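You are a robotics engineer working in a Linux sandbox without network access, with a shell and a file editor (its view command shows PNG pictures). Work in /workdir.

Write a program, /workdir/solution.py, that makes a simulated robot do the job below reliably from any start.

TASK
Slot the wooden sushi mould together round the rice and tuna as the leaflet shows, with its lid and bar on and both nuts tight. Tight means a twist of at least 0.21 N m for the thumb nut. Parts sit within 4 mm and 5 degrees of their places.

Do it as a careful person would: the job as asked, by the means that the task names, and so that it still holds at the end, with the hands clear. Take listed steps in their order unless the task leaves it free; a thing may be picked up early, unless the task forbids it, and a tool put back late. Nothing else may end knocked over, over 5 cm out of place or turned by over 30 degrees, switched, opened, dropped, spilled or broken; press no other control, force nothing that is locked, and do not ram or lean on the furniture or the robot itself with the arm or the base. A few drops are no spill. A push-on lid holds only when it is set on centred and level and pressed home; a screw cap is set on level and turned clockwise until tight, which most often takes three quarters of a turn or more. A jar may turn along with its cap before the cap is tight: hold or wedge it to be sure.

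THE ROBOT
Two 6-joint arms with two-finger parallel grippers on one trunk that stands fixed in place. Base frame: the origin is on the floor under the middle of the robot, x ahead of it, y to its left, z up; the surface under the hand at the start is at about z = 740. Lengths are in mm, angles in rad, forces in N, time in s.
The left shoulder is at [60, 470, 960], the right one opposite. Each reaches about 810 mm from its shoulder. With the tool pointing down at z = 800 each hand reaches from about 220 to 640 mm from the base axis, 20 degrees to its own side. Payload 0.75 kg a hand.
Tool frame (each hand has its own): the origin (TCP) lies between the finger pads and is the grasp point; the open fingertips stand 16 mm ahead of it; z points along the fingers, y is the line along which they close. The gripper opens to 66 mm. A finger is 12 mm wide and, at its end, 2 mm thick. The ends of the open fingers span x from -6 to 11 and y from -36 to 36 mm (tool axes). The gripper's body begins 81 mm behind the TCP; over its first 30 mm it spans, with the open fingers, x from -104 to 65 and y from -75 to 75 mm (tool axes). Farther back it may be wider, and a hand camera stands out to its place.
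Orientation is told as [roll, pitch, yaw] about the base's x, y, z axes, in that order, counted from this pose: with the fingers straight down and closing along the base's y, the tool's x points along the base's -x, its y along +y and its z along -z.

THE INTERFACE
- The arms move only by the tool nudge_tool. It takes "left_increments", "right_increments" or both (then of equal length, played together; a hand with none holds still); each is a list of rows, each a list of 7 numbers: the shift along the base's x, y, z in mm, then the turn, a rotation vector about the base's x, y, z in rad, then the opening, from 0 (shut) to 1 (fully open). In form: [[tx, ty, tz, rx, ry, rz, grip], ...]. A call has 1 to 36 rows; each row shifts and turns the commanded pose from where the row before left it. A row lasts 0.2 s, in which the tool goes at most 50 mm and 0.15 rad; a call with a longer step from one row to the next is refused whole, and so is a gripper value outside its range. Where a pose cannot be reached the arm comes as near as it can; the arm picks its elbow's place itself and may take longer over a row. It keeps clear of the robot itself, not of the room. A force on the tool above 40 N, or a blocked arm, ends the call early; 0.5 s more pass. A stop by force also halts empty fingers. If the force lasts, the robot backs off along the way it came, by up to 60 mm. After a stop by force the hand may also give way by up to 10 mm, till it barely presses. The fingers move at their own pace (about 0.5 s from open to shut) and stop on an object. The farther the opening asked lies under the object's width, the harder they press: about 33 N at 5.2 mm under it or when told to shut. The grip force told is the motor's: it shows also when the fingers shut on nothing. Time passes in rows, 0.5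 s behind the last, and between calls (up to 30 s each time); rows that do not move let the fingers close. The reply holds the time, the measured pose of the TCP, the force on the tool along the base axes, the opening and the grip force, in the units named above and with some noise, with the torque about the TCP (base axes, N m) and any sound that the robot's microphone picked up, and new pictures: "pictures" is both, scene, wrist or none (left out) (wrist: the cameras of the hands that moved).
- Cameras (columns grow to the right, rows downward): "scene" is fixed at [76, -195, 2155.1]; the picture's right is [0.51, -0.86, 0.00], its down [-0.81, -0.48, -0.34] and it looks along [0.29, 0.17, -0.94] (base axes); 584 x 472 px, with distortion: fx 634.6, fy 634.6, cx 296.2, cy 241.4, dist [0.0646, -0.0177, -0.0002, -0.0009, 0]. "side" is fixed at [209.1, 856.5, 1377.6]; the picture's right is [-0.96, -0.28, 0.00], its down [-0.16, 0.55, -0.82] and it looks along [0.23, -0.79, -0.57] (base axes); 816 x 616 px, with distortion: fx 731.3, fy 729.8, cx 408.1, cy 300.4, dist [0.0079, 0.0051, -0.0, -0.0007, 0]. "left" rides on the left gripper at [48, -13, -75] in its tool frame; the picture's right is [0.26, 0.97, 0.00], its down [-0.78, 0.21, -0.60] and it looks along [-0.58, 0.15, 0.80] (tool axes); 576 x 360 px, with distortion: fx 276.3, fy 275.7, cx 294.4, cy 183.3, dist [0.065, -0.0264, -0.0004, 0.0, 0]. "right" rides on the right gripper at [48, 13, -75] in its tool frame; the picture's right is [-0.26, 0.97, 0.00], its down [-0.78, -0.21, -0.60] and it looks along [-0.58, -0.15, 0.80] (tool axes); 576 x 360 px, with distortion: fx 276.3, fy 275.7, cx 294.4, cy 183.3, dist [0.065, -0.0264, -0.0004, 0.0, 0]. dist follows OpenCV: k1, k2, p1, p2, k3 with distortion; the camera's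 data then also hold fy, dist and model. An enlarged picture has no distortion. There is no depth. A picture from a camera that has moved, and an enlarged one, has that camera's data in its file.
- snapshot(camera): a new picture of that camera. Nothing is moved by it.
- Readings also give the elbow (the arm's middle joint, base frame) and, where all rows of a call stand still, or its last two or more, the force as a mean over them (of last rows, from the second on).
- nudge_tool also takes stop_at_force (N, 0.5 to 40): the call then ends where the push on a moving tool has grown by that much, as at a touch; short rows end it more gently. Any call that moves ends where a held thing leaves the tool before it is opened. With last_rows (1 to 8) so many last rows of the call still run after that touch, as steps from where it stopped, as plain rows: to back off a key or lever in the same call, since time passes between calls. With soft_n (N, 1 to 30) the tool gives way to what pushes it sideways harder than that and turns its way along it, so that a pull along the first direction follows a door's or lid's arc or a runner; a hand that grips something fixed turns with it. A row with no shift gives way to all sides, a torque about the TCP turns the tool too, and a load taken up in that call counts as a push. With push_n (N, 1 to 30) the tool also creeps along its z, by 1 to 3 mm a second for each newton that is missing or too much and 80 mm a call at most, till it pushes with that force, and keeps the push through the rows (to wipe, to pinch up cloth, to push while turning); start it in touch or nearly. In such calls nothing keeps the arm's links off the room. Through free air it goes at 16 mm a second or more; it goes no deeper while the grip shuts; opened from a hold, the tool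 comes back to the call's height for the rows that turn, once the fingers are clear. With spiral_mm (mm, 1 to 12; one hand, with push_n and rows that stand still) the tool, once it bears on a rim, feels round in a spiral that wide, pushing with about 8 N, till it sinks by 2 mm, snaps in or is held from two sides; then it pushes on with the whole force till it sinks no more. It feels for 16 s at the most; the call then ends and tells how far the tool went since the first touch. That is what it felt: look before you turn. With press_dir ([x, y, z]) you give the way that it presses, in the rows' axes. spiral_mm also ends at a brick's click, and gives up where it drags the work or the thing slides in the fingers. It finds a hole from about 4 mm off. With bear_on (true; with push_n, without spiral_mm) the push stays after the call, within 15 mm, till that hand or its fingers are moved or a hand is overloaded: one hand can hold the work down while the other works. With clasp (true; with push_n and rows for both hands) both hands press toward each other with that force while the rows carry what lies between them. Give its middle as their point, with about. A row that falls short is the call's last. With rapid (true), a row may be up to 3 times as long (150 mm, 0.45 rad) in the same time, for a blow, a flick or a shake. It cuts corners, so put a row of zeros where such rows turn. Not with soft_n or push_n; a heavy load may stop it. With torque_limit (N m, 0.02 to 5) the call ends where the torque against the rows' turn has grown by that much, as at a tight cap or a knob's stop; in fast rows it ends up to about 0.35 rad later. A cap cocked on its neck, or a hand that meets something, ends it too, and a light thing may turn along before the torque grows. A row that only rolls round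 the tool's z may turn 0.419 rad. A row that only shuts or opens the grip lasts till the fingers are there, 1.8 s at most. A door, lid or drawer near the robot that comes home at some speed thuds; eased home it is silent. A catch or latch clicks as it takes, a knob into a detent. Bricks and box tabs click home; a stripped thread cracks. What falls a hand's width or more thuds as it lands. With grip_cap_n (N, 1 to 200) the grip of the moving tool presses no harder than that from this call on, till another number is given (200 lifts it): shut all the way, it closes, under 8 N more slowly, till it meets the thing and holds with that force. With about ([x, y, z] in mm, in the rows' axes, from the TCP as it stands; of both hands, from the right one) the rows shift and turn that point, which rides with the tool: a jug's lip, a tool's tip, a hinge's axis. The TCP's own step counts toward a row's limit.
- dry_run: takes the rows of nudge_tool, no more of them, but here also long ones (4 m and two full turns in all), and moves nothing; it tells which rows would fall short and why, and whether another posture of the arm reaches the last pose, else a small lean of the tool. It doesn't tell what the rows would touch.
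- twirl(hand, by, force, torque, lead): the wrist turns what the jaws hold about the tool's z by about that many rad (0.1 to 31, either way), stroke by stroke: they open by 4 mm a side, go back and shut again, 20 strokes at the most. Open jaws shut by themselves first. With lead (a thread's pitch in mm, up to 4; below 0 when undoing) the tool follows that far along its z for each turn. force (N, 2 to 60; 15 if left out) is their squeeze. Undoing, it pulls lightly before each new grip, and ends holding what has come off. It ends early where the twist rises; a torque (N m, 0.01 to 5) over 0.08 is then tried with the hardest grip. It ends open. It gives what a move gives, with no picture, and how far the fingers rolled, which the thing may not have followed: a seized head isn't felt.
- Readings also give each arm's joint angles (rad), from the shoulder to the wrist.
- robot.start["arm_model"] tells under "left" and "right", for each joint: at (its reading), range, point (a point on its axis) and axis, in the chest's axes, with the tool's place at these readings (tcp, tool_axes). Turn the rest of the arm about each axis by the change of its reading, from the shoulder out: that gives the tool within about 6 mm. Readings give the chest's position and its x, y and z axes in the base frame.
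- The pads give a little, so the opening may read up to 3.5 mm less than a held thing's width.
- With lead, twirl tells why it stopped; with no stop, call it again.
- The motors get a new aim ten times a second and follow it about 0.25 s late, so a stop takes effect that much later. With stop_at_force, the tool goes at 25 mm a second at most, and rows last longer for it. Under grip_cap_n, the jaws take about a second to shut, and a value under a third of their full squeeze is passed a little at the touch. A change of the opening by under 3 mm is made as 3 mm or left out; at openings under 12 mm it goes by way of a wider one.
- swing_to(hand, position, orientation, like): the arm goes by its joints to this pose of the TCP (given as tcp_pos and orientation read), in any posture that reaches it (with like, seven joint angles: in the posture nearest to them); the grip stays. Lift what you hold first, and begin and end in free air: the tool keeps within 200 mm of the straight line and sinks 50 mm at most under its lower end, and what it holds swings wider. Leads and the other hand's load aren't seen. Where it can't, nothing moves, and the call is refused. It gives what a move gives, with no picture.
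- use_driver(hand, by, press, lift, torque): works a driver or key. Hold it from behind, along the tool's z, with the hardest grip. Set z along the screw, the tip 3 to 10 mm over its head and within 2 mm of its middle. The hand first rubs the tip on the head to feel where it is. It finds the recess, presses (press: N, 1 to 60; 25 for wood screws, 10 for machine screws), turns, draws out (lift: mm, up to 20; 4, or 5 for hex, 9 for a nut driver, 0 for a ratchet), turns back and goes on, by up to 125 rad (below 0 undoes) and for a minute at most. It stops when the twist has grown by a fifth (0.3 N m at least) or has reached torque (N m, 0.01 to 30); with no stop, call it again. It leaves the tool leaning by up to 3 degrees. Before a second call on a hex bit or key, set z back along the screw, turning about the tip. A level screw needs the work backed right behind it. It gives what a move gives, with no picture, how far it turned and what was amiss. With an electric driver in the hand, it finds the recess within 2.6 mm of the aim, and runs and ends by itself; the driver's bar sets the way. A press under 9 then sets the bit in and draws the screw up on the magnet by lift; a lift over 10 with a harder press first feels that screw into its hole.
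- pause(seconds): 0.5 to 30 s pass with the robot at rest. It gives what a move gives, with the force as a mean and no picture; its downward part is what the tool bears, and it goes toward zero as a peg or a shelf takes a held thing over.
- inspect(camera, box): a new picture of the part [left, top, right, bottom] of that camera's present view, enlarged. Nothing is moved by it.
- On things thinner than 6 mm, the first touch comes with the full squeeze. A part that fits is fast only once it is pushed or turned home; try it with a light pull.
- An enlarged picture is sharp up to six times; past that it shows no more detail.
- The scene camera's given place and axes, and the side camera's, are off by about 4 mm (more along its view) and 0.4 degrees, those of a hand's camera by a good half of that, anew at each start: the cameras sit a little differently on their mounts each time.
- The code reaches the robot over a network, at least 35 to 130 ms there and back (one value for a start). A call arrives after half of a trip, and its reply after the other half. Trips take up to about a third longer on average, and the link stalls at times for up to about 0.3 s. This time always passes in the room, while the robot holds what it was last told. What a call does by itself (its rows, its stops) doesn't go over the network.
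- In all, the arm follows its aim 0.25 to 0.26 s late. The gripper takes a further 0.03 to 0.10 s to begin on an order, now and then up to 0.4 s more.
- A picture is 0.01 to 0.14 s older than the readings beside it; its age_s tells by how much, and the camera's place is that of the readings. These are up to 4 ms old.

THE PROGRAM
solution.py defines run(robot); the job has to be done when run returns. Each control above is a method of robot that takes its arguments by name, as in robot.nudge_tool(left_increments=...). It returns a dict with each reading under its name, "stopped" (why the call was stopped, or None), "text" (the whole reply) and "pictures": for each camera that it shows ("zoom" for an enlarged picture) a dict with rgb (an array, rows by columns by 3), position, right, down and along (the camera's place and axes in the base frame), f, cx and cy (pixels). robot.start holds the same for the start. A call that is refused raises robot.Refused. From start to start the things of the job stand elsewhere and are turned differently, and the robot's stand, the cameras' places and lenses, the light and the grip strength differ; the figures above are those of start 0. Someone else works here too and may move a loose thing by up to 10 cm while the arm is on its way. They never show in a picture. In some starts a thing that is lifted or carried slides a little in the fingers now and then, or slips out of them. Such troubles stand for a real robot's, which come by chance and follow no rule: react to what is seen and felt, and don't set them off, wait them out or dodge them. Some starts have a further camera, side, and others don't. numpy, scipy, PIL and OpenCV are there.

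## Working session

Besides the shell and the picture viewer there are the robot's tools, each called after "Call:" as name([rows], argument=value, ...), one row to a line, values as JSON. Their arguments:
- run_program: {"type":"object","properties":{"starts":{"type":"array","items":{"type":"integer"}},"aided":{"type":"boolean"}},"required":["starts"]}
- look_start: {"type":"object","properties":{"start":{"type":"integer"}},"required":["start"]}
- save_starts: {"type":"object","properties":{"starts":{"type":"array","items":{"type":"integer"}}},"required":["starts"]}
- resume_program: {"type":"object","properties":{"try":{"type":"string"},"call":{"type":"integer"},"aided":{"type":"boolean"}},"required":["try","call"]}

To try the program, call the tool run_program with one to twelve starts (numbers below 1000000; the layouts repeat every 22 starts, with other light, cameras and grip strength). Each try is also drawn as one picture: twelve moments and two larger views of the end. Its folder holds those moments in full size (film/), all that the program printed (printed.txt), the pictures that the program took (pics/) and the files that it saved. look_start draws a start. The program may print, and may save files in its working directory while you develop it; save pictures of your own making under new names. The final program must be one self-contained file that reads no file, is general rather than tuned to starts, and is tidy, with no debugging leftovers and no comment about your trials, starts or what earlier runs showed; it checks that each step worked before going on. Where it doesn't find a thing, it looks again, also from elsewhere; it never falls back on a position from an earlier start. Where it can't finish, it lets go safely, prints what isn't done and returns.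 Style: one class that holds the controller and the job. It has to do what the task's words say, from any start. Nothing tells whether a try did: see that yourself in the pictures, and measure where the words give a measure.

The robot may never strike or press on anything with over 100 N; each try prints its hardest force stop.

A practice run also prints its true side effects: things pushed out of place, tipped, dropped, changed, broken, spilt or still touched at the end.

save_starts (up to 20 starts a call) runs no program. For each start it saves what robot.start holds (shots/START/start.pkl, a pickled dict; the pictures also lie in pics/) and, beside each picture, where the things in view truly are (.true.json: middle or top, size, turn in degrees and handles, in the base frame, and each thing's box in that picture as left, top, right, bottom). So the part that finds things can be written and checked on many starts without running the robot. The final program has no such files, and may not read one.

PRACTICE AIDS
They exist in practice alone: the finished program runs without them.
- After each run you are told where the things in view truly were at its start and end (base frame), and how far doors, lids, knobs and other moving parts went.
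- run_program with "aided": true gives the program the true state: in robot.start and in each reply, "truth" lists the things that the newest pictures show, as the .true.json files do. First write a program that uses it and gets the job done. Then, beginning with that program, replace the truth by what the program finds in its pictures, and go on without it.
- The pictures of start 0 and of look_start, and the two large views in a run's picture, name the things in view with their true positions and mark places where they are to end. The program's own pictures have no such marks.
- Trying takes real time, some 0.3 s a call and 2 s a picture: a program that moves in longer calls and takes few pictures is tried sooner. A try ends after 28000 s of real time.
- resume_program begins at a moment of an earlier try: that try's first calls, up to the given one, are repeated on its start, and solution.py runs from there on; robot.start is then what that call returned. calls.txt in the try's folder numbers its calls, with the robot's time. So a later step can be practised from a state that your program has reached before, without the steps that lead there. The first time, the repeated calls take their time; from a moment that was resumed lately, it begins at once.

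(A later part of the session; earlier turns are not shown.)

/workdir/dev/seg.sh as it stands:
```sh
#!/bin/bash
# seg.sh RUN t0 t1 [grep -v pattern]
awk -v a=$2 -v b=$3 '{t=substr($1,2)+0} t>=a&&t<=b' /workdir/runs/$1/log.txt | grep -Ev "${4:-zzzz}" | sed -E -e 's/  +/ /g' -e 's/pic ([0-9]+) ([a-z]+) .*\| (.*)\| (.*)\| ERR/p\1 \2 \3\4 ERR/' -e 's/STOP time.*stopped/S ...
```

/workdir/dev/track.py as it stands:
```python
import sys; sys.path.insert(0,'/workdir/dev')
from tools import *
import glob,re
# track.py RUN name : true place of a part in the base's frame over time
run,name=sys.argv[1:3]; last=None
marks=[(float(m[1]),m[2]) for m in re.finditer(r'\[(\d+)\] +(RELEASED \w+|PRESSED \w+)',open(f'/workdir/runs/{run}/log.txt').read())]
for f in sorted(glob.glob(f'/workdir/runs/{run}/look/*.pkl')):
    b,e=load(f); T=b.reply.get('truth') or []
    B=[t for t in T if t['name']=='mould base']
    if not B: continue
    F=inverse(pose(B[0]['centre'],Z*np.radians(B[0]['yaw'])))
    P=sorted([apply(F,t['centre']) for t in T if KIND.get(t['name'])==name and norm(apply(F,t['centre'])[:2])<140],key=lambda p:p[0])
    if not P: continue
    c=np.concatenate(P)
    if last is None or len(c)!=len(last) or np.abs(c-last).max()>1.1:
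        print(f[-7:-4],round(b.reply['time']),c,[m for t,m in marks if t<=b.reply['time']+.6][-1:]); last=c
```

```bash
cd /workdir; bash dev/seg.sh 029_start14 1249 1400 "close_in|travel|lower" 170; bash dev/seg.sh 029_start14 1960 2150 "close_in|travel|lower|centre" 170;  python dev/track.py 029_start14 "nut" | tail
```

```text
[1249] p262 scene bas62/1115 bas61/1115  ERR[-0.1 -0.1 -0. ] yaw -0.1 tilt 0.2/0
[1249] p263 scene nut73/103 nut74/103  ERR[ 0.7 -0.4 0.9] yaw 20.9 tilt 0.3/0
[1249] candidates nut [(0.6, [484.0, -122.0], 0), (0.44, [476.0, -128.0], 1), (0.44, [488.0, -116.0], 3)]
[1249] pic 264 scene boa77/313 bas63/239 bar62/114 lid60/60 lon62/81 lon64/61 end52/29 end59/28 nut69/34 |
[1249] trial 0.6049967 1.0 [ 484. -122. 750.6] [0.0, -0.0, 1.0]
[1249] trial 0.4436229 1.0 [ 476.4 -127.7 765.6] [0.71, 0.71, 0.0]
[1249] trial 0.4436229 1.0 [ 487.7 -116.4 765.6] [-0.71, -0.71, -0.0]
[1249] trial 0.15 1.0 [ 497. -101.4 750.7] [0.0, -0.0, 1.0]
[1249] pic 265 scene nut55/106 | nut30/96 | nut28/93 | nut13/108 |
[1249] trial 0.15 1.0 [495.4 -93.5 765.7] [0.19, -0.98, -0.0]
[1249] trial 0.15 1.0 [ 498.5 -109.2 765.6] [-0.19, 0.98, 0.0]
[1249] FOUND nut scene [ 484.7 -123.2 758.6] support 0.55 up [0.0, -0.0, 1.0]
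[1249] pic 266 scene nut23/97 | nut27/91 |
[1249] MARK ready call 690
[1249] PLAN nut right cost 6.1 DETOUR [ 0.3 0.3 19.9] pitch -0.15 roll 0 lie 0
[1264] p267 right nut58/96 nut57/96  ERR[ 0.4 0.2 -1.3] yaw -22.1 tilt 0.3/180
[1270] p268 right nut60/108 nut58/108  ERR[ 0.5 0.2 -1.6] yaw -22.0 tilt 0.3/180
[1274] p269 right nut57/111 nut55/111  ERR[ 0.5 0.1 -1.7] yaw -22.0 tilt 0.3/180
[1278] p270 right nut56/104 nut57/104  ERR[ 0.8 0.1 -2.1] yaw -21.7 tilt 0.4/180
[1278] hold [np.True_] 28.9 [ -0.4 0.4 -19.6 -3.3 -7.9 -44.9]
[1278] pic 271 right boa75/34 nut52/104 |
[1278] spot [321.3 20. 853.7] 2.85
[1282] p272 right nut55/103 nut58/103  ERR[ 0.5 0.4 -0.8] yaw -21.7 tilt 0.1/180
[1282] p273 left nut47/49 nut39/49  ERR[ 0.4 -0.6 -0.9] yaw -21.7 tilt 0.2/180
[1282] hold [np.True_, np.False_] 28.9 [ -0.5 0.3 -20. -3.2 -7.8 -44.9]
[1286] p274 right nut51/102 nut51/102  ERR[-0. -0.2 -0.9] yaw -22.1 tilt 0.2/180
[1286] p275 left nut41/67 nut27/67  ERR[ 1. -0.3 -0.9] yaw -22.0 tilt 0.2/180
[1286] hold [np.True_, np.False_] 28.9 [ -0.5 0.3 -20. -3.2 -7.8 -44.9]
[1286] align 0 [0.9 2.1 0.5] [1.1 2.1 0.4]
[1289] p276 right nut52/102 nut51/102  ERR[ 0.3 -0.2 -0.8] yaw -22.0 tilt 0.3/180
[1289] p277 left nut39/67 nut36/67  ERR[ 0.3 -0.2 -0.9] yaw -22.0 tilt 0.3/180
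[1289] hold [np.True_, np.False_] 28.9 [ -0.5 0.3 -20. -3.2 -7.8 -44.9]
[1289] down [ 0. -0.4 -0.4] [0.1 0.4 0.4] bottom 0
[1289] excess -16.86
[1289] excess -16.86
[1289] excess -16.86
[1294] p278 left nut47/100 nut45/100  ERR[ 0.3 -0.2 0.1] yaw -22.0 tilt 0.3/180
[1294] p279 right nut61/106 nut57/106  ERR[ 0.4 -0.1 -1.2] yaw -22.0 tilt 0.4/180
[1294] RELEASED nut True [ 0.4 0.1 -1.7 -0.3 0.5 -0.2]
[1294] PLAN nut left cost 0.2 direct [ 0. 0. 19.7] pitch 0.0 roll 0 lie 0
[1308] p280 left nut61/89 nut62/89  ERR[ 0.5 0.2 -1.3] yaw -22.0 tilt 0.6/180
[1314] p281 left nut59/107 nut59/107  ERR[ 0.5 0.2 -1.6] yaw -22.0 tilt 0.7/180
[1317] p282 left nut57/109 nut56/109  ERR[ 0.5 0.3 -1.7] yaw -22.0 tilt 0.7/180
[1321] p283 left nut56/108 nut54/108  ERR[ 0.5 0.2 -1.8] yaw -22.0 tilt 0.7/180
[1324] p284 left nut58/109 nut57/109  ERR[ 0.5 0.2 -1.9] yaw -22.0 tilt 0.7/180
[1329] p285 left nut53/100 nut56/100  ERR[ 0.4 -0.2 -1.9] yaw -20.9 tilt 1.0/180
[1329] hold [np.True_] 28.7 [ -1.1 -0.2 -19.2 0. -0.1 0. ]
[1329] pic 286 left boa71/119 bas59/100 bar72/233 lid62/46 lon64/97 lon73/35 end74/20 end81/38 nut56/100 |
[1334] p287 right bas63/871 bas63/871  ERR[ 0. 0. -0.] yaw -0.1 tilt 0.2/0
[1334] p288 left nut52/101 nut57/101  ERR[ 0.1 -0.3 -1. ] yaw -21.5 tilt 0.5/179
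[1334] p289 right nut48/42 nut42/42  ERR[ 0.1 -0.3 -0.9] yaw -21.5 tilt 0.4/179
[1334] hold [np.True_, np.True_] 28.7 [ -1. -0.2 -19. 0.2 -0.4 -0. ]
[1338] p290 left nut50/101 nut52/101  ERR[ 0.6 0.3 -0.4] yaw -21.0 tilt 0.3/180
[1338] p291 right nut44/56 nut41/56  ERR[ 0.6 0.3 -0.4] yaw -21.0 tilt 0.3/180
[1338] hold [np.True_, np.False_] 28.7 [ -1. -0.2 -19.1 0.2 -0.4 -0. ]
[1338] align 0 [0.9 0.4 0.4] [0.6 0.5 0.5]
[1343] p292 right bas64/856 bas62/856  ERR[ 0.3 -0. -0. ] yaw -0.2 tilt 0.2/0
[1343] p293 left nut48/101 nut48/101  ERR[ 0.1 -0.2 -0. ] yaw -21.0 tilt 1.0/180
[1343] p294 right nut46/54 nut43/54  ERR[ 0.1 -0.2 -0. ] yaw -21.0 tilt 1.0/180
[1343] hold [np.True_, np.False_] 28.7 [ -1.1 -0.2 -18.8 0.2 0.6 -0. ]
[1343] down [-0. 0.1 0.7] [0.2 0.2 0.9] bottom 0
[1343] excess -120.76
[1343] excess -120.76
[1343] excess -120.76
[1349] p295 right nut32/96 nut27/96  ERR[ 0.1 -0.2 8. ] yaw -19.0 tilt 1.0/180
[1349] p296 left nut61/106 nut40/106  ERR[ 0.1 -0.2 8. ] yaw -19.0 tilt 0.9/180
[1349] RELEASED nut True [ 0.1 0.1 0.7 0. -0.8 0.2]
[1352] pic 297 left boa74/40 bas47/80 bar62/53 lon65/33 end67/29 nut36/107 | boa75/40 bas45/80 bar64/53 lon63/33 end65/29 |
[1352] centre [ 0.9 0.4 35.3]
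[1356] centre [0.3 0.3 0.5]
[1369] STROKE 0 0 -2.69 28.5 0.05 [2.1, -3.4, -0.5]
[1380] centre [0.4 1.1 5.9]
[1383] centre [0.5 0.4 0.6]
[1396] STROKE 1 0 -2.69 28.5 0.09 [2.1, -1.5, 3.5]
[1961] STROKE 22 0 -2.69 28.5 0.05 [-0.5, 2.3, 2.3]
[1992] STROKE 23 0 -2.69 28.5 0.07 [-1.4, 1.6, 1.2]
[2002] SETBACK the nut does not get tight
[2002] MARK setback3 call 932
[2019] p298 scene bas63/1081 bas62/1081  ERR[ 0.6 0.3 -0. ] yaw -0.2 tilt 0.2/0
[2019] p299 scene nut75/103 nut74/103  ERR[ 0.5 -0.3 0.6] yaw 19.8 tilt 0.3/0
[2019] p300 scene nut75/101 nut73/101  ERR[-0.4 -0.6 8. ] yaw -17.0 tilt 1.3/180
[2019] MARK ready call 939
[2036] pic 301 left boa71/41 bas48/80 bar60/51 lon61/34 end65/29 nut27/106 | boa75/41 bas45/80 bar60/51 lon59/34 end66/29 |
[2052] STROKE 0 0 -2.69 28.5 0.08 [-0.8, 2.1, 1.1]
[2078] STROKE 1 0 -2.69 28.5 0.05 [3.5, -3.4, 4.8]
[2104] STROKE 2 0 -2.7 29.3 0.08 [0.3, -0.6, 0.9]
[2136] STROKE 3 0 -2.7 29.3 0.05 [0.4, -1.3, 2.6]
246 961 [-126.1    0.4   59. ] ['PRESSED bar']
252 1184 [-126.1    0.4   52. ] ['RELEASED nut']
272 1282 [-126.1    0.4   52.    39.2    4.6   94. ] ['RELEASED nut']
274 1286 [-126.1    0.4   52.    38.9   -2.4   61. ] ['RELEASED nut']
276 1289 [-126.1    0.4   52.    40.    -0.4   53. ] ['RELEASED nut']
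285 1329 [-126.1    0.4   52.    42.     0.5   85. ] ['RELEASED nut']
287 1334 [-126.1    0.4   52.   126.1   -0.4  111. ] ['RELEASED nut']
290 1338 [-126.1    0.4   52.   125.1   -0.4   79. ] ['RELEASED nut']
292 1343 [-126.1    0.4   52.   125.1   -0.4   60. ] ['RELEASED nut']
295 1349 [-126.1    0.4   52.   126.1   -0.4   52. ] ['RELEASED nut']
```

View /workdir/runs/029_start14/film.png

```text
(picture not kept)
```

```bash
cd /workdir; grep -n "lid" runs/029_start17/log.txt | grep -v " pic " | head -30 | cut -c1-200; bash dev/seg.sh 029_start17 700 905 "travel|lower|centre|align|trial" 190 | tail -80
```

```text
19:[11]   candidates lid [(0.5, [654.0, 476.0], 0), (0.4, [646.0, 472.0], 2), (0.35, [620.0, 470.0], 1), (0.35, [652.0, 466.0], 3)]
30:[11] FOUND lid scene [658.5 476.3 761.4] support 0.59 up [0.28, -0.01, 0.96]
116:[105]   slide [ 1.9 -1.7  1.6] [-0.4 -0.1] [ 1.2 -1.   1. ] [[10.2, -9.5, -3.7], [5.4, 15.8, -4.8]] [16.4, 16.4]
117:[107]   slide [ 2.2 -0.3  1.4] [-0.8 -1. ] [ 2.5 -1.2  1.8] [[8.4, -9.6, -4.2], [4.5, 16.4, -4.7]] [16.4, 16.4]
118:[108]   slide [1.3 0.3 0.7] [-1.3 -1.5] [ 3.3 -1.   2.2] [[10.3, -10.2, -3.4], [4.2, 15.0, -6.1]] [16.4, 16.4]
119:[110]   slide [ 0.4 -1.8  0.3] [-1.9 -2.3] [ 3.6 -2.1  2.4] [[9.5, -9.7, -3.6], [4.1, 14.6, -4.6]] [16.4, 16.4]
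120:[111]   slide [-1.4 -1.4  0.4] [-2.5 -3. ] [ 2.7 -3.   2.7] [[8.7, -9.1, -4.1], [3.5, 14.9, -5.9]] [16.4, 16.4]
121:[112]   slide [-2.1 -1.1 -0. ] [-3.1 -3.8] [ 1.5 -3.6  2.6] [[8.0, -7.9, -3.8], [5.0, 15.4, -6.3]] [16.4, 16.4]
122:[114]   slide [-1.7 -0.7 -0.3] [-3.5 -4.1] [ 0.5 -4.1  2.5] [[9.4, -9.7, -3.5], [4.3, 15.0, -6.1]] [16.4, 16.4]
123:[115]   slide [-1.6 -1.8  0.5] [-4.2 -4.4] [-0.5 -5.1  2.8] [[9.1, -7.2, -3.3], [3.3, 11.9, -8.0]] [16.4, 16.4]
124:[117]   slide [-0.8 -0.9  0.5] [-5.  -4.2] [-1.  -5.7  3. ] [[7.7, -6.0, -2.5], [2.8, 12.2, -6.3]] [16.4, 16.4]
125:[118]   slide [-0.7 -2.1  0.8] [-5.4 -4.8] [-1.4 -7.   3.5] [[7.2, -6.2, -2.8], [3.2, 12.3, -5.4]] [16.4, 16.4]
126:[120]   slide [-0.2 -0.6  0.3] [-5.8 -4.3] [-1.5 -7.3  3.7] [[6.6, -2.6, -0.6], [3.4, 13.0, -0.3]] [16.4, 16.8]
127:[121]   slide [-0.8 -1.2  0.3] [-5.7 -4.4] [-2.  -8.   3.9] [[4.8, -0.3, 0.6], [3.6, 12.6, 0.7]] [16.4, 16.8]
128:[122]   slide [-1.9  0.7  0.2] [-5.  -3.7] [-3.2 -7.6  4. ] [[0.2, 11.1, 6.3], [3.8, 10.7, -0.9]] [16.8, 16.8]
129:[124]   slide [-3.9  0.5  0.7] [-4.5 -4.2] [-5.5 -7.3  4.4] [[1.1, 9.8, 6.1], [3.8, 10.5, -3.0]] [16.8, 16.8]
130:[125]   slide [-4.1  1.1 -0.2] [-3.6 -5.2] [-8.  -6.6  4.3] [[2.8, 9.4, 2.0], [3.0, 5.2, 0.2]] [16.8, 16.8]
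131:[127]   slide [ 6.5  5.2 -2.3] [ 1.4 -2.6] [-4.1 -3.5  2.9] [[-0.2, 10.4, -1.1], [1.0, 2.3, -0.6]] [16.8, 16.8]
132:[128]   slide [ 6.1  5.  -2.3] [ 1.9 -2.2] [-0.4 -0.5  1.5] [[2.8, -10.6, -2.0], [-11.4, -15.2, 17.0]] [16.4, 16.8]
133:[130]   slide [ 4.6  3.2 -2. ] [ 2.1 -1.6] [2.3 1.4 0.3] [[1.1, -10.6, 0.0], [-12.7, -16.6, 13.7]] [16.4, 16.8]
134:[131]   slide [ 1.7  1.3 -1.2] [ 2.  -1.1] [ 3.3  2.2 -0.4] [[1.1, -10.5, 0.6], [-9.1, -13.5, 13.9]] [16.4, 16.4]
580:[820] SHOVE lid left [685.4 589.7 756.1] [ 0.3 -0.1 -1. ] [-19.4 -72.4   0. ]
590:[872] LOST lid
591:[872]   candidates lid [(0.27, [664.0, 428.0], 0), (0.18, [670.0, 430.0], 2), (0.17, [656.0, 438.0], 1), (0.17, [688.0, 442.0], 3)]
607:[872] SETBACK the lid is not where it was
617:[893]   candidates lid [(0.53, [668.0, 428.0], 0), (0.43, [660.0, 424.0], 2), (0.36, [642.0, 420.0], 1), (0.36, [674.0, 424.0], 3)]
634:[893] FOUND lid scene [670.7 428.2 761.1] support 0.68 up [0.23, -0.01, 0.97]
637:[893] SETBACK no hand can take the lid
646:[893] SETBACK no hand can take the lid
655:[893] SETBACK no hand can take the lid
[772] excess -0.47
[772] excess -0.47
[772] excess -0.47
[778] p208 left end69/131 end68/131  ERR[-0.6 0.6 0. ] yaw -0.5 tilt 1.4/2
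[778] SHIFTED right end wall [ 0.5 -1.5 0.4 -0.9 -0.2 0.4]
[778] p209 right end68/55 end84/55  ERR[-0.1 -0.5 0.5] yaw -0.1 tilt 1.4/2
[778] RELEASED end wall True [ 1. -0.7 10.4 -0.3 -1.2 -0.1]
[790] press 5 [ -3.6 1.8 -10.1] [-0.3, 1.8, 6.9]
[794] press [ -2.9 2.6 -10.5] [5.1, 13.8, -0.1]
[800] p210 left bas59/651 bas58/651  ERR[0.1 0.6 0. ] yaw -0.0 tilt 0.2/0
[800] p211 left end66/136 end67/136  ERR[0.2 0.5 0.8] yaw 0.1 tilt 1.0/0
[800] p212 right end78/33 end76/33  ERR[0. 0.2 0.5] yaw -0.0 tilt 1.0/0
[800] PRESSED end wall True [ 0. -0.1 0.4 -0.8 0.9 -1. ]
[811] press 5 [ 1.1 1.6 -0.3] [-2.7, -2.7, 14.8]
[816] press [ 2.4 3.3 -0.3] [2.5, 4.0, -1.6]
[820] p213 left bas57/724 bas56/724  ERR[0.2 0.2 0. ] yaw 0.1 tilt 0.2/0
[820] p214 left end69/149 end69/149  ERR[ 0.7 -0.1 0.6] yaw -0.5 tilt 1.6/1
[820] p215 right end77/88 end73/88  ERR[ 0.6 -0.3 0.3] yaw -0.4 tilt 1.0/1
[820] PRESSED end wall True [ 0.3 0.8 0.5 1.1 -0.4 -0.5]
[820] FINISH end wall True [1.5 1. 1.4]
[820] MARK seat6 call 520
[820] SHOVE lid left [685.4 589.7 756.1] [ 0.3 -0.1 -1. ] [-19.4 -72.4 0. ]
[844] p216 left lid68/158 lid63/158  ERR[-1.8 2.4 1.7] yaw -0.1 tilt 18.5/20
[852] p217 left lid74/76 lid63/76  ERR[-1.8 2.4 1.7] yaw -0.0 tilt 18.7/20
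[855] p218 left lid66/44 lid67/44  ERR[-1.9 2.4 1.7] yaw -0.0 tilt 18.7/20
[855] close_in [0.5 0.1 1.3]
[859] p219 left lid64/45 lid61/45  ERR[-1.9 2.4 1.7] yaw -0.0 tilt 18.7/20
[859] close_in [-1.2 0.5 1. ]
[872] p220 left lid42/189 lid22/189  ERR[-27.2 -17.1 4.2] yaw -1.0 tilt 0.2/17
[872] LOST lid
[872] candidates lid [(0.27, [664.0, 428.0], 0), (0.18, [670.0, 430.0], 2), (0.17, [656.0, 438.0], 1), (0.17, [688.0, 442.0], 3)]
[872] pic 221 left boa47/173 |
[872] pic 222 left
[872] pic 223 left
[872] pic 224 left
[872] SETBACK the lid is not where it was
[872] pic 225 left
[872] MARK setback0 call 543
[893] p226 scene bas60/1159 bas61/1159  ERR[ 0. -0.2 0. ] yaw 0.0 tilt 0.2/0
[893] p227 scene bar79/247 bar80/247  ERR[0.2 1.7 0.6] yaw 0.2 tilt 0.7/0
[893] p228 scene end77/89 end65/89  ERR[-0.1 0.1 0.4] yaw 0.2 tilt 0.6/0
[893] p229 scene nut72/108 nut71/108  ERR[1.7 2.1 0.3] yaw 50.1 tilt 0.1/0
[893] p230 scene nut72/109 nut72/109  ERR[2.4 1.1 0.1] yaw 22.1 tilt 0.4/0
[893] candidates lid [(0.53, [668.0, 428.0], 0), (0.43, [660.0, 424.0], 2), (0.36, [642.0, 420.0], 1), (0.36, [674.0, 424.0], 3)]
[893] pic 231 scene boa74/277 bas55/248 bar79/95 lon57/69 lon62/53 end55/32 end62/27 tun64/31 tun57/35 nut61/24 nut63/25 |
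[893] pic 232 scene lid68/317 |
[893] pic 233 scene lid64/264 | lid56/241 | lid38/240 | lid40/239 | lid33/178 | lid34/259 | lid35/254 |
[893] pic 234 scene lid15/318 |
[893] FOUND lid scene [670.7 428.2 761.1] support 0.68 up [0.23, -0.01, 0.97]
[893] pic 235 scene lid52/240 | lid32/238 | lid34/255 |
[893] MARK ready call 558
[893] SETBACK no hand can take the lid
[893] MARK setback1 call 558
[893] p236 scene bas62/1157 bas63/1157  ERR[ 0. -0. 0.] yaw 0.0 tilt 0.1/0
[893] p237 scene bar78/247 bar80/247  ERR[0.1 1.6 0.6] yaw 0.2 tilt 0.6/0
[893] p238 scene lid73/234 lid71/234  ERR[-1.5 3.4 -0. ] yaw 0.8 tilt 13.7/17
[893] p239 scene end81/89 end68/89  ERR[-0.1 0. 0.2] yaw 0.2 tilt 0.4/0
[893] p240 scene nut71/109 nut69/109  ERR[1.6 2. 0.2] yaw 50.1 tilt 0.2/0
[893] p241 scene nut72/109 nut74/109  ERR[2.3 1. 0.1] yaw 22.1 tilt 0.4/0
[893] MARK ready call 564
[893] SETBACK no hand can take the lid
[893] MARK setback2 call 564
[893] p242 scene bas61/1151 bas63/1151  ERR[-0. 0. -0.] yaw -0.0 tilt 0.1/0
[893] p243 scene bar79/247 bar79/247  ERR[0. 1.6 0.6] yaw 0.2 tilt 0.7/0
[893] p244 scene lid73/234 lid72/234  ERR[-1.5 3.5 -0.1] yaw 0.8 tilt 14.0/17
[893] p245 scene end83/89 end74/89  ERR[-0.2 -0. 0.2] yaw 0.3 tilt 0.3/0
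[893] p246 scene nut70/109 nut70/109  ERR[1.6 2. 0.3] yaw 50.1 tilt 0.2/0
[893] p247 scene nut72/109 nut73/109  ERR[2.3 1. 0.1] yaw 22.1 tilt 0.4/0
[893] MARK ready call 570
[893] SETBACK no hand can take the lid
[893] MARK setback3 call 570
[893] p248 scene bas61/1153 bas62/1153  ERR[-0. 0. -0.] yaw -0.0 tilt 0.1/0
[893] p249 scene bar79/248 bar80/248  ERR[-0. 1.6 0.6] yaw 0.2 tilt 0.7/0
[893] p250 scene lid72/234 lid71/234  ERR[-1.6 3.5 -0.3] yaw 0.8 tilt 14.2/17
[893] p251 scene end80/89 end74/89  ERR[-0.2 -0. 0.2] yaw 0.3 tilt 0.3/0
[893] p252 scene nut70/109 nut70/109  ERR[1.5 2. 0.3] yaw 50.2 tilt 0.2/0
[893] p253 scene nut73/109 nut73/109  ERR[2.2 1. 0.1] yaw 22.1 tilt 0.4/0
[893] MARK ready call 576
[893] SETBACK no hand can take the lid
[893] MARK setback4 call 576
```

```bash
cd /workdir; bash dev/seg.sh 029_start6 351 447 "travel|lower|centre|align|trial" 190 | head -50; grep -n "" runs/029_start6/calls.txt | sed -n '222,230p' | cut -c1-200
```

```text
[351] SHIFTED left tuna [-14.5 -17.4 -1. -0. -0.7 -2.6]
[351] p94 left tun29/79 tun55/79  ERR[ 1. -0.4 3.7] yaw 1.7 tilt 0.8/14
[351] PLAN tuna left cost 6.7 direct [14.3 0. 20.2] pitch 0.3 roll -0.1 lie 0
[365] p95 left tun58/74 tun57/74  ERR[3.5 0.1 3.4] yaw 1.8 tilt 0.9/14
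[371] p96 left tun54/81 tun48/81  ERR[3.4 0. 3.2] yaw 1.8 tilt 0.9/14
[374] SHIFTED left tuna [-2. 1.3 0.2 0.1 0.3 -1.6]
[374] p97 left tun37/71 tun53/71  ERR[ 2.1 -1.9 3.4] yaw 0.2 tilt 0.7/14
[374] close_in [2.1 2.7 2.1]
[378] p98 left tun61/71 tun61/71  ERR[ 2.2 -2.1 3.3] yaw 0.3 tilt 0.7/14
[378] close_in [-0.5 0.6 -0. ]
[385] SETBACK the fingers have missed the tuna
[385] MARK setback1 call 229
[404] p99 scene bas66/651 bas65/651  ERR[ 0. 0. -0.1] yaw -0.4 tilt 0.2/0
[404] p100 scene bar80/202 bar82/202  ERR[ 1.1 -0.1 1. ] yaw 0.1 tilt 0.1/0
[404] p101 scene lid76/164 lid72/164  ERR[2.1 0.6 1.1] yaw -0.0 tilt 0.5/0
[404] p102 scene lon80/197 lon81/197  ERR[ 0.8 -0.3 0.2] yaw 0.2 tilt 0.1/0
[404] p103 scene lon78/184 lon79/184  ERR[ 1. -0.1 -0.1] yaw 0.2 tilt 0.2/0
[404] p104 scene end80/126 end82/126  ERR[1. 0.2 1.1] yaw 0.2 tilt 0.4/0
[404] p105 scene end83/130 end84/130  ERR[ 1.1 -0.6 1. ] yaw 0.1 tilt 0.7/0
[404] p106 scene tun83/86 tun75/86  ERR[0.7 0.8 0.3] yaw -0.2 tilt 0.7/0
[404] p107 scene tun44/97 tun46/97  ERR[-1.9 -2.3 3.6] yaw -0.4 tilt 0.2/12
[404] p108 scene nut69/101 nut73/101  ERR[ 1.6 -0.7 0.4] yaw -0.8 tilt 0.9/0
[404] p109 scene nut69/104 nut70/104  ERR[ 0.8 -0.6 0.3] yaw -70.8 tilt 0.8/0
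[404] MARK ready call 245
[404] PLAN tuna left cost 7.2 direct [14.3 0. 20.2] pitch 0.3 roll -0.1 lie 0
[423] SHIFTED left tuna [ 2.7 -5.1 -0.3 0.1 -0.1 1.6]
[423] p110 left tun23/78 tun55/78  ERR[3.3 0.2 3.2] yaw 1.2 tilt 0.2/12
[429] SHIFTED left tuna [-0.8 0.8 0. -0. 0.1 -1.6]
[429] p111 left tun46/78 tun61/78  ERR[ 2.4 -0.6 3.3] yaw -0.4 tilt 0.2/12
[432] p112 left tun53/73 tun54/73  ERR[ 2.5 -0.8 3.4] yaw -0.6 tilt 0.3/12
[432] close_in [4.5 0.3 7. ]
[436] p113 left tun62/71 tun58/71  ERR[ 2.4 -0.8 3.4] yaw -0.6 tilt 0.5/12
[436] close_in [2.3 0.1 3.6]
[439] p114 left tun61/70 tun60/70  ERR[ 2.3 -0.8 3.4] yaw -0.5 tilt 0.5/12
[439] close_in [-0. 0.5 0.2]
[446] SETBACK the fingers have missed the tuna
[446] MARK setback2 call 261
222:222 367.8 s nudge_tool
223:223 370.8 s nudge_tool
224:224 370.9 s inspect
225:225 374.0 s nudge_tool
226:226 374.1 s inspect
227:227 377.6 s nudge_tool
228:228 377.7 s inspect
229:229 384.8 s nudge_tool
230:230 385.8 s nudge_tool
```

```bash
cd /workdir; for r in runs/029_*; do echo "== $r"; grep -h "press [0-9]\|PRESSED\|FINISH .*wall\|FINISH bar\|RELEASED .*wall\|RELEASED bar" $r/log.txt | sed -E 's/ +/ /g; s/(press [0-9]+) .*/\1/' | awk '/press [0-9]/{d=$3; next} /RELEASED/{rel=$0; n=0; next} /PRESSED/{n++; if(d>5|| n>1) print "   d="d, $0}' | cut -c1-110; done
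```

```text
== runs/029_start0
   d=9 [779] PRESSED bar True [-0.2 0. 0.1 0.4 -0.1 0.2]
== runs/029_start11
   d=9 [666] PRESSED end wall True [ 0.1 0.2 0.2 -0. 0.3 -0.1]
   d=5 [686] PRESSED end wall True [ 0.1 0.1 0.4 0.3 -0.4 -0.7]
== runs/029_start12
== runs/029_start13
   d=9 [755] PRESSED end wall True [ 0.8 0.9 0.5 0.7 0.2 -0.3]
== runs/029_start14
== runs/029_start15
   d=9 [984] PRESSED bar True [ 1.1 -0.4 9.2 -0.8 -3.7 -0.1]
   d=13 [1006] PRESSED bar True [ 1.1 -0.6 8.3 -0.2 -3.2 0.1]
   d=17 [1029] PRESSED bar True [ 0.6 -0.5 0.7 0.1 0. 0.2]
== runs/029_start17
   d=5 [820] PRESSED end wall True [ 0.3 0.8 0.5 1.1 -0.4 -0.5]
== runs/029_start2
   d=5 [887] PRESSED end wall True [ 0.2 0.5 0.6 0.6 -0.3 -0.4]
== runs/029_start20
   d=9 [848] PRESSED bar True [-0. 0.3 0.1 1.4 -0. -0.1]
== runs/029_start3
   d=9 [765] PRESSED bar True [ 0.1 0.3 0. 0.8 -0.1 0. ]
== runs/029_start6
== runs/029_start9
   d=5 [520] PRESSED long wall True [ -1.2 -9.2 7.6 -18.7 0.5 0.8]
   d=9 [540] PRESSED long wall True [ -1.8 -8.2 7.4 -19.5 -0. -0.4]
   d=13 [559] PRESSED long wall True [ -1.9 -7.3 7. -18.7 0.1 -0.3]
   d=17 [580] PRESSED long wall True [ -2. -6.9 7. -18.5 0.1 0. ]
   d=9 [865] PRESSED end wall True [ 3. 4.4 7.1 5.8 1.9 -0.2]
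   d=13 [885] PRESSED end wall True [ 0.4 0.3 1.2 0.7 -0.2 0. ]
   d=17 [905] PRESSED end wall True [ 0.6 0.3 3.8 1.9 -0.5 -1. ]
```

```bash
cd /workdir; for s in 12 13 20 2; do echo == $s; grep -B7 -A1 "SETBACK" runs/029_start$s/log.txt | grep -v "trial\|MARK" | sed -E -e 's/  +/ /g' -e 's/pic ([0-9]+) ([a-z]+) .*\| (.*)\| (.*)\| ERR/p\1 \2 \3\4 ERR/' | cut -c1-170; grep "FOUND" runs/029_start$s/log.txt | tail -2; done
```

```text
== 12
[991] FINISH nut True [0.3 0.4 0.1]
[991] PLAN nut right cost 8.6 DETOUR [-3. -3. 19.6] pitch -0.75 roll 0 lie 0
[993] travel right [ 650.4 -167. 859.9] room 26 rise 0
[999] pic 226 right boa85/40 | ERR[ 1.8 -0.6 0.7] yaw 87.1 tilt 0.5/0
[999] LOST nut
[999] candidates nut []
[999] SETBACK the nut is not where it was
[999] pic 227 right boa83/39 |
[13] FOUND tuna scene [397.9 282.1 755. ] support 0.58 up [-0.0, -0.0, 1.0]
[1015] FOUND nut scene [ 653.3 -164.5  758.3] support 0.68 up [-0.0, 0.0, 1.0]
== 13
[968] candidates nut [(0.15, [618.0, -274.0], 0), (0.14, [600.0, -294.0], 1), (0.14, [612.0, -282.0], 3)]
[968] pic 270 right boa79/82 nut64/70 |
[968] pic 271 right
[968] SETBACK the nut is not where it was
[968] pic 272 right nut9/118 | nut8/96 | nut6/99 |
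[10] FOUND nut scene [ 623.1 -366.5  756.3] support 0.69 up [-0.0, 0.0, 1.0]
[984] FOUND nut scene [ 601.1 -277.3  755.6] support 0.65 up [-0.0, 0.0, 1.0]
== 20
[255] travel left [511.9 499.2 853.9] room 26 rise 0
[259] p70 left tun86/49 tun76/49  ERR[ 1. 1.2 -0.7] yaw 0.5 tilt 8.0/8
[265] p71 left tun18/77 tun5/77  ERR[-42. -67.7 5.3] yaw -4.5 tilt 8.0/0
[265] LOST tuna
[265] candidates tuna [(0.08, [562.0, 540.0], 0)]
[265] pic 72 left boa89/33 |
[265] SETBACK the tuna is not where it was
[265] pic 73 left
--
[848] PLAN nut right cost 7.4 DETOUR [-1.9 -1.9 20.1] pitch -0.6 roll 0 lie 0
[848] travel left [410.8 192.5 985.9] room 26 rise 0
[855] travel right [507.7 -20.4 859.1] room 26 rise 0
[862] pic 231 right boa89/80 | ERR[ 1.4 0.6 -0.1] yaw -19.2 tilt 0.7/0
[862] LOST nut
[862] candidates nut []
[862] SETBACK the nut is not where it was
[862] pic 232 right boa84/80 |
[295] FOUND tuna left [553.  568.2 745.5] support 0.6 up [-0.0, -0.0, 1.0]
[877] FOUND nut scene [509.4 -18.8 756.9] support 0.63 up [-0.0, 0.0, 1.0]
== 2
[990] down [-0.8 -0.4 25.2] [ 0.8 0.8 25.6] bottom 0
[990] excess -125.65
[990] excess -125.65
[990] excess -125.65
[996] p238 right bar48/167 bar27/167  ERR[ 0.5 -0.7 14.2] yaw -0.8 tilt 0.7/5
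[996] p239 left bar53/71 bar42/71  ERR[ 0.4 -0.6 14.1] yaw -0.8 tilt 0.7/5
[996] RELEASED bar False [-0.7 -0.5 25.1 -0.7 0.1 0.1]
[996] SETBACK the bar is not where it was let go
[125] FOUND nut right [ 334.9 -199.   756.6] support 0.67 up [-0.99, -0.1, -0.01]
[1045] FOUND nut right [ 333.6 -197.2  755.1] support 0.74 up [-0.99, -0.11, -0.01]
```

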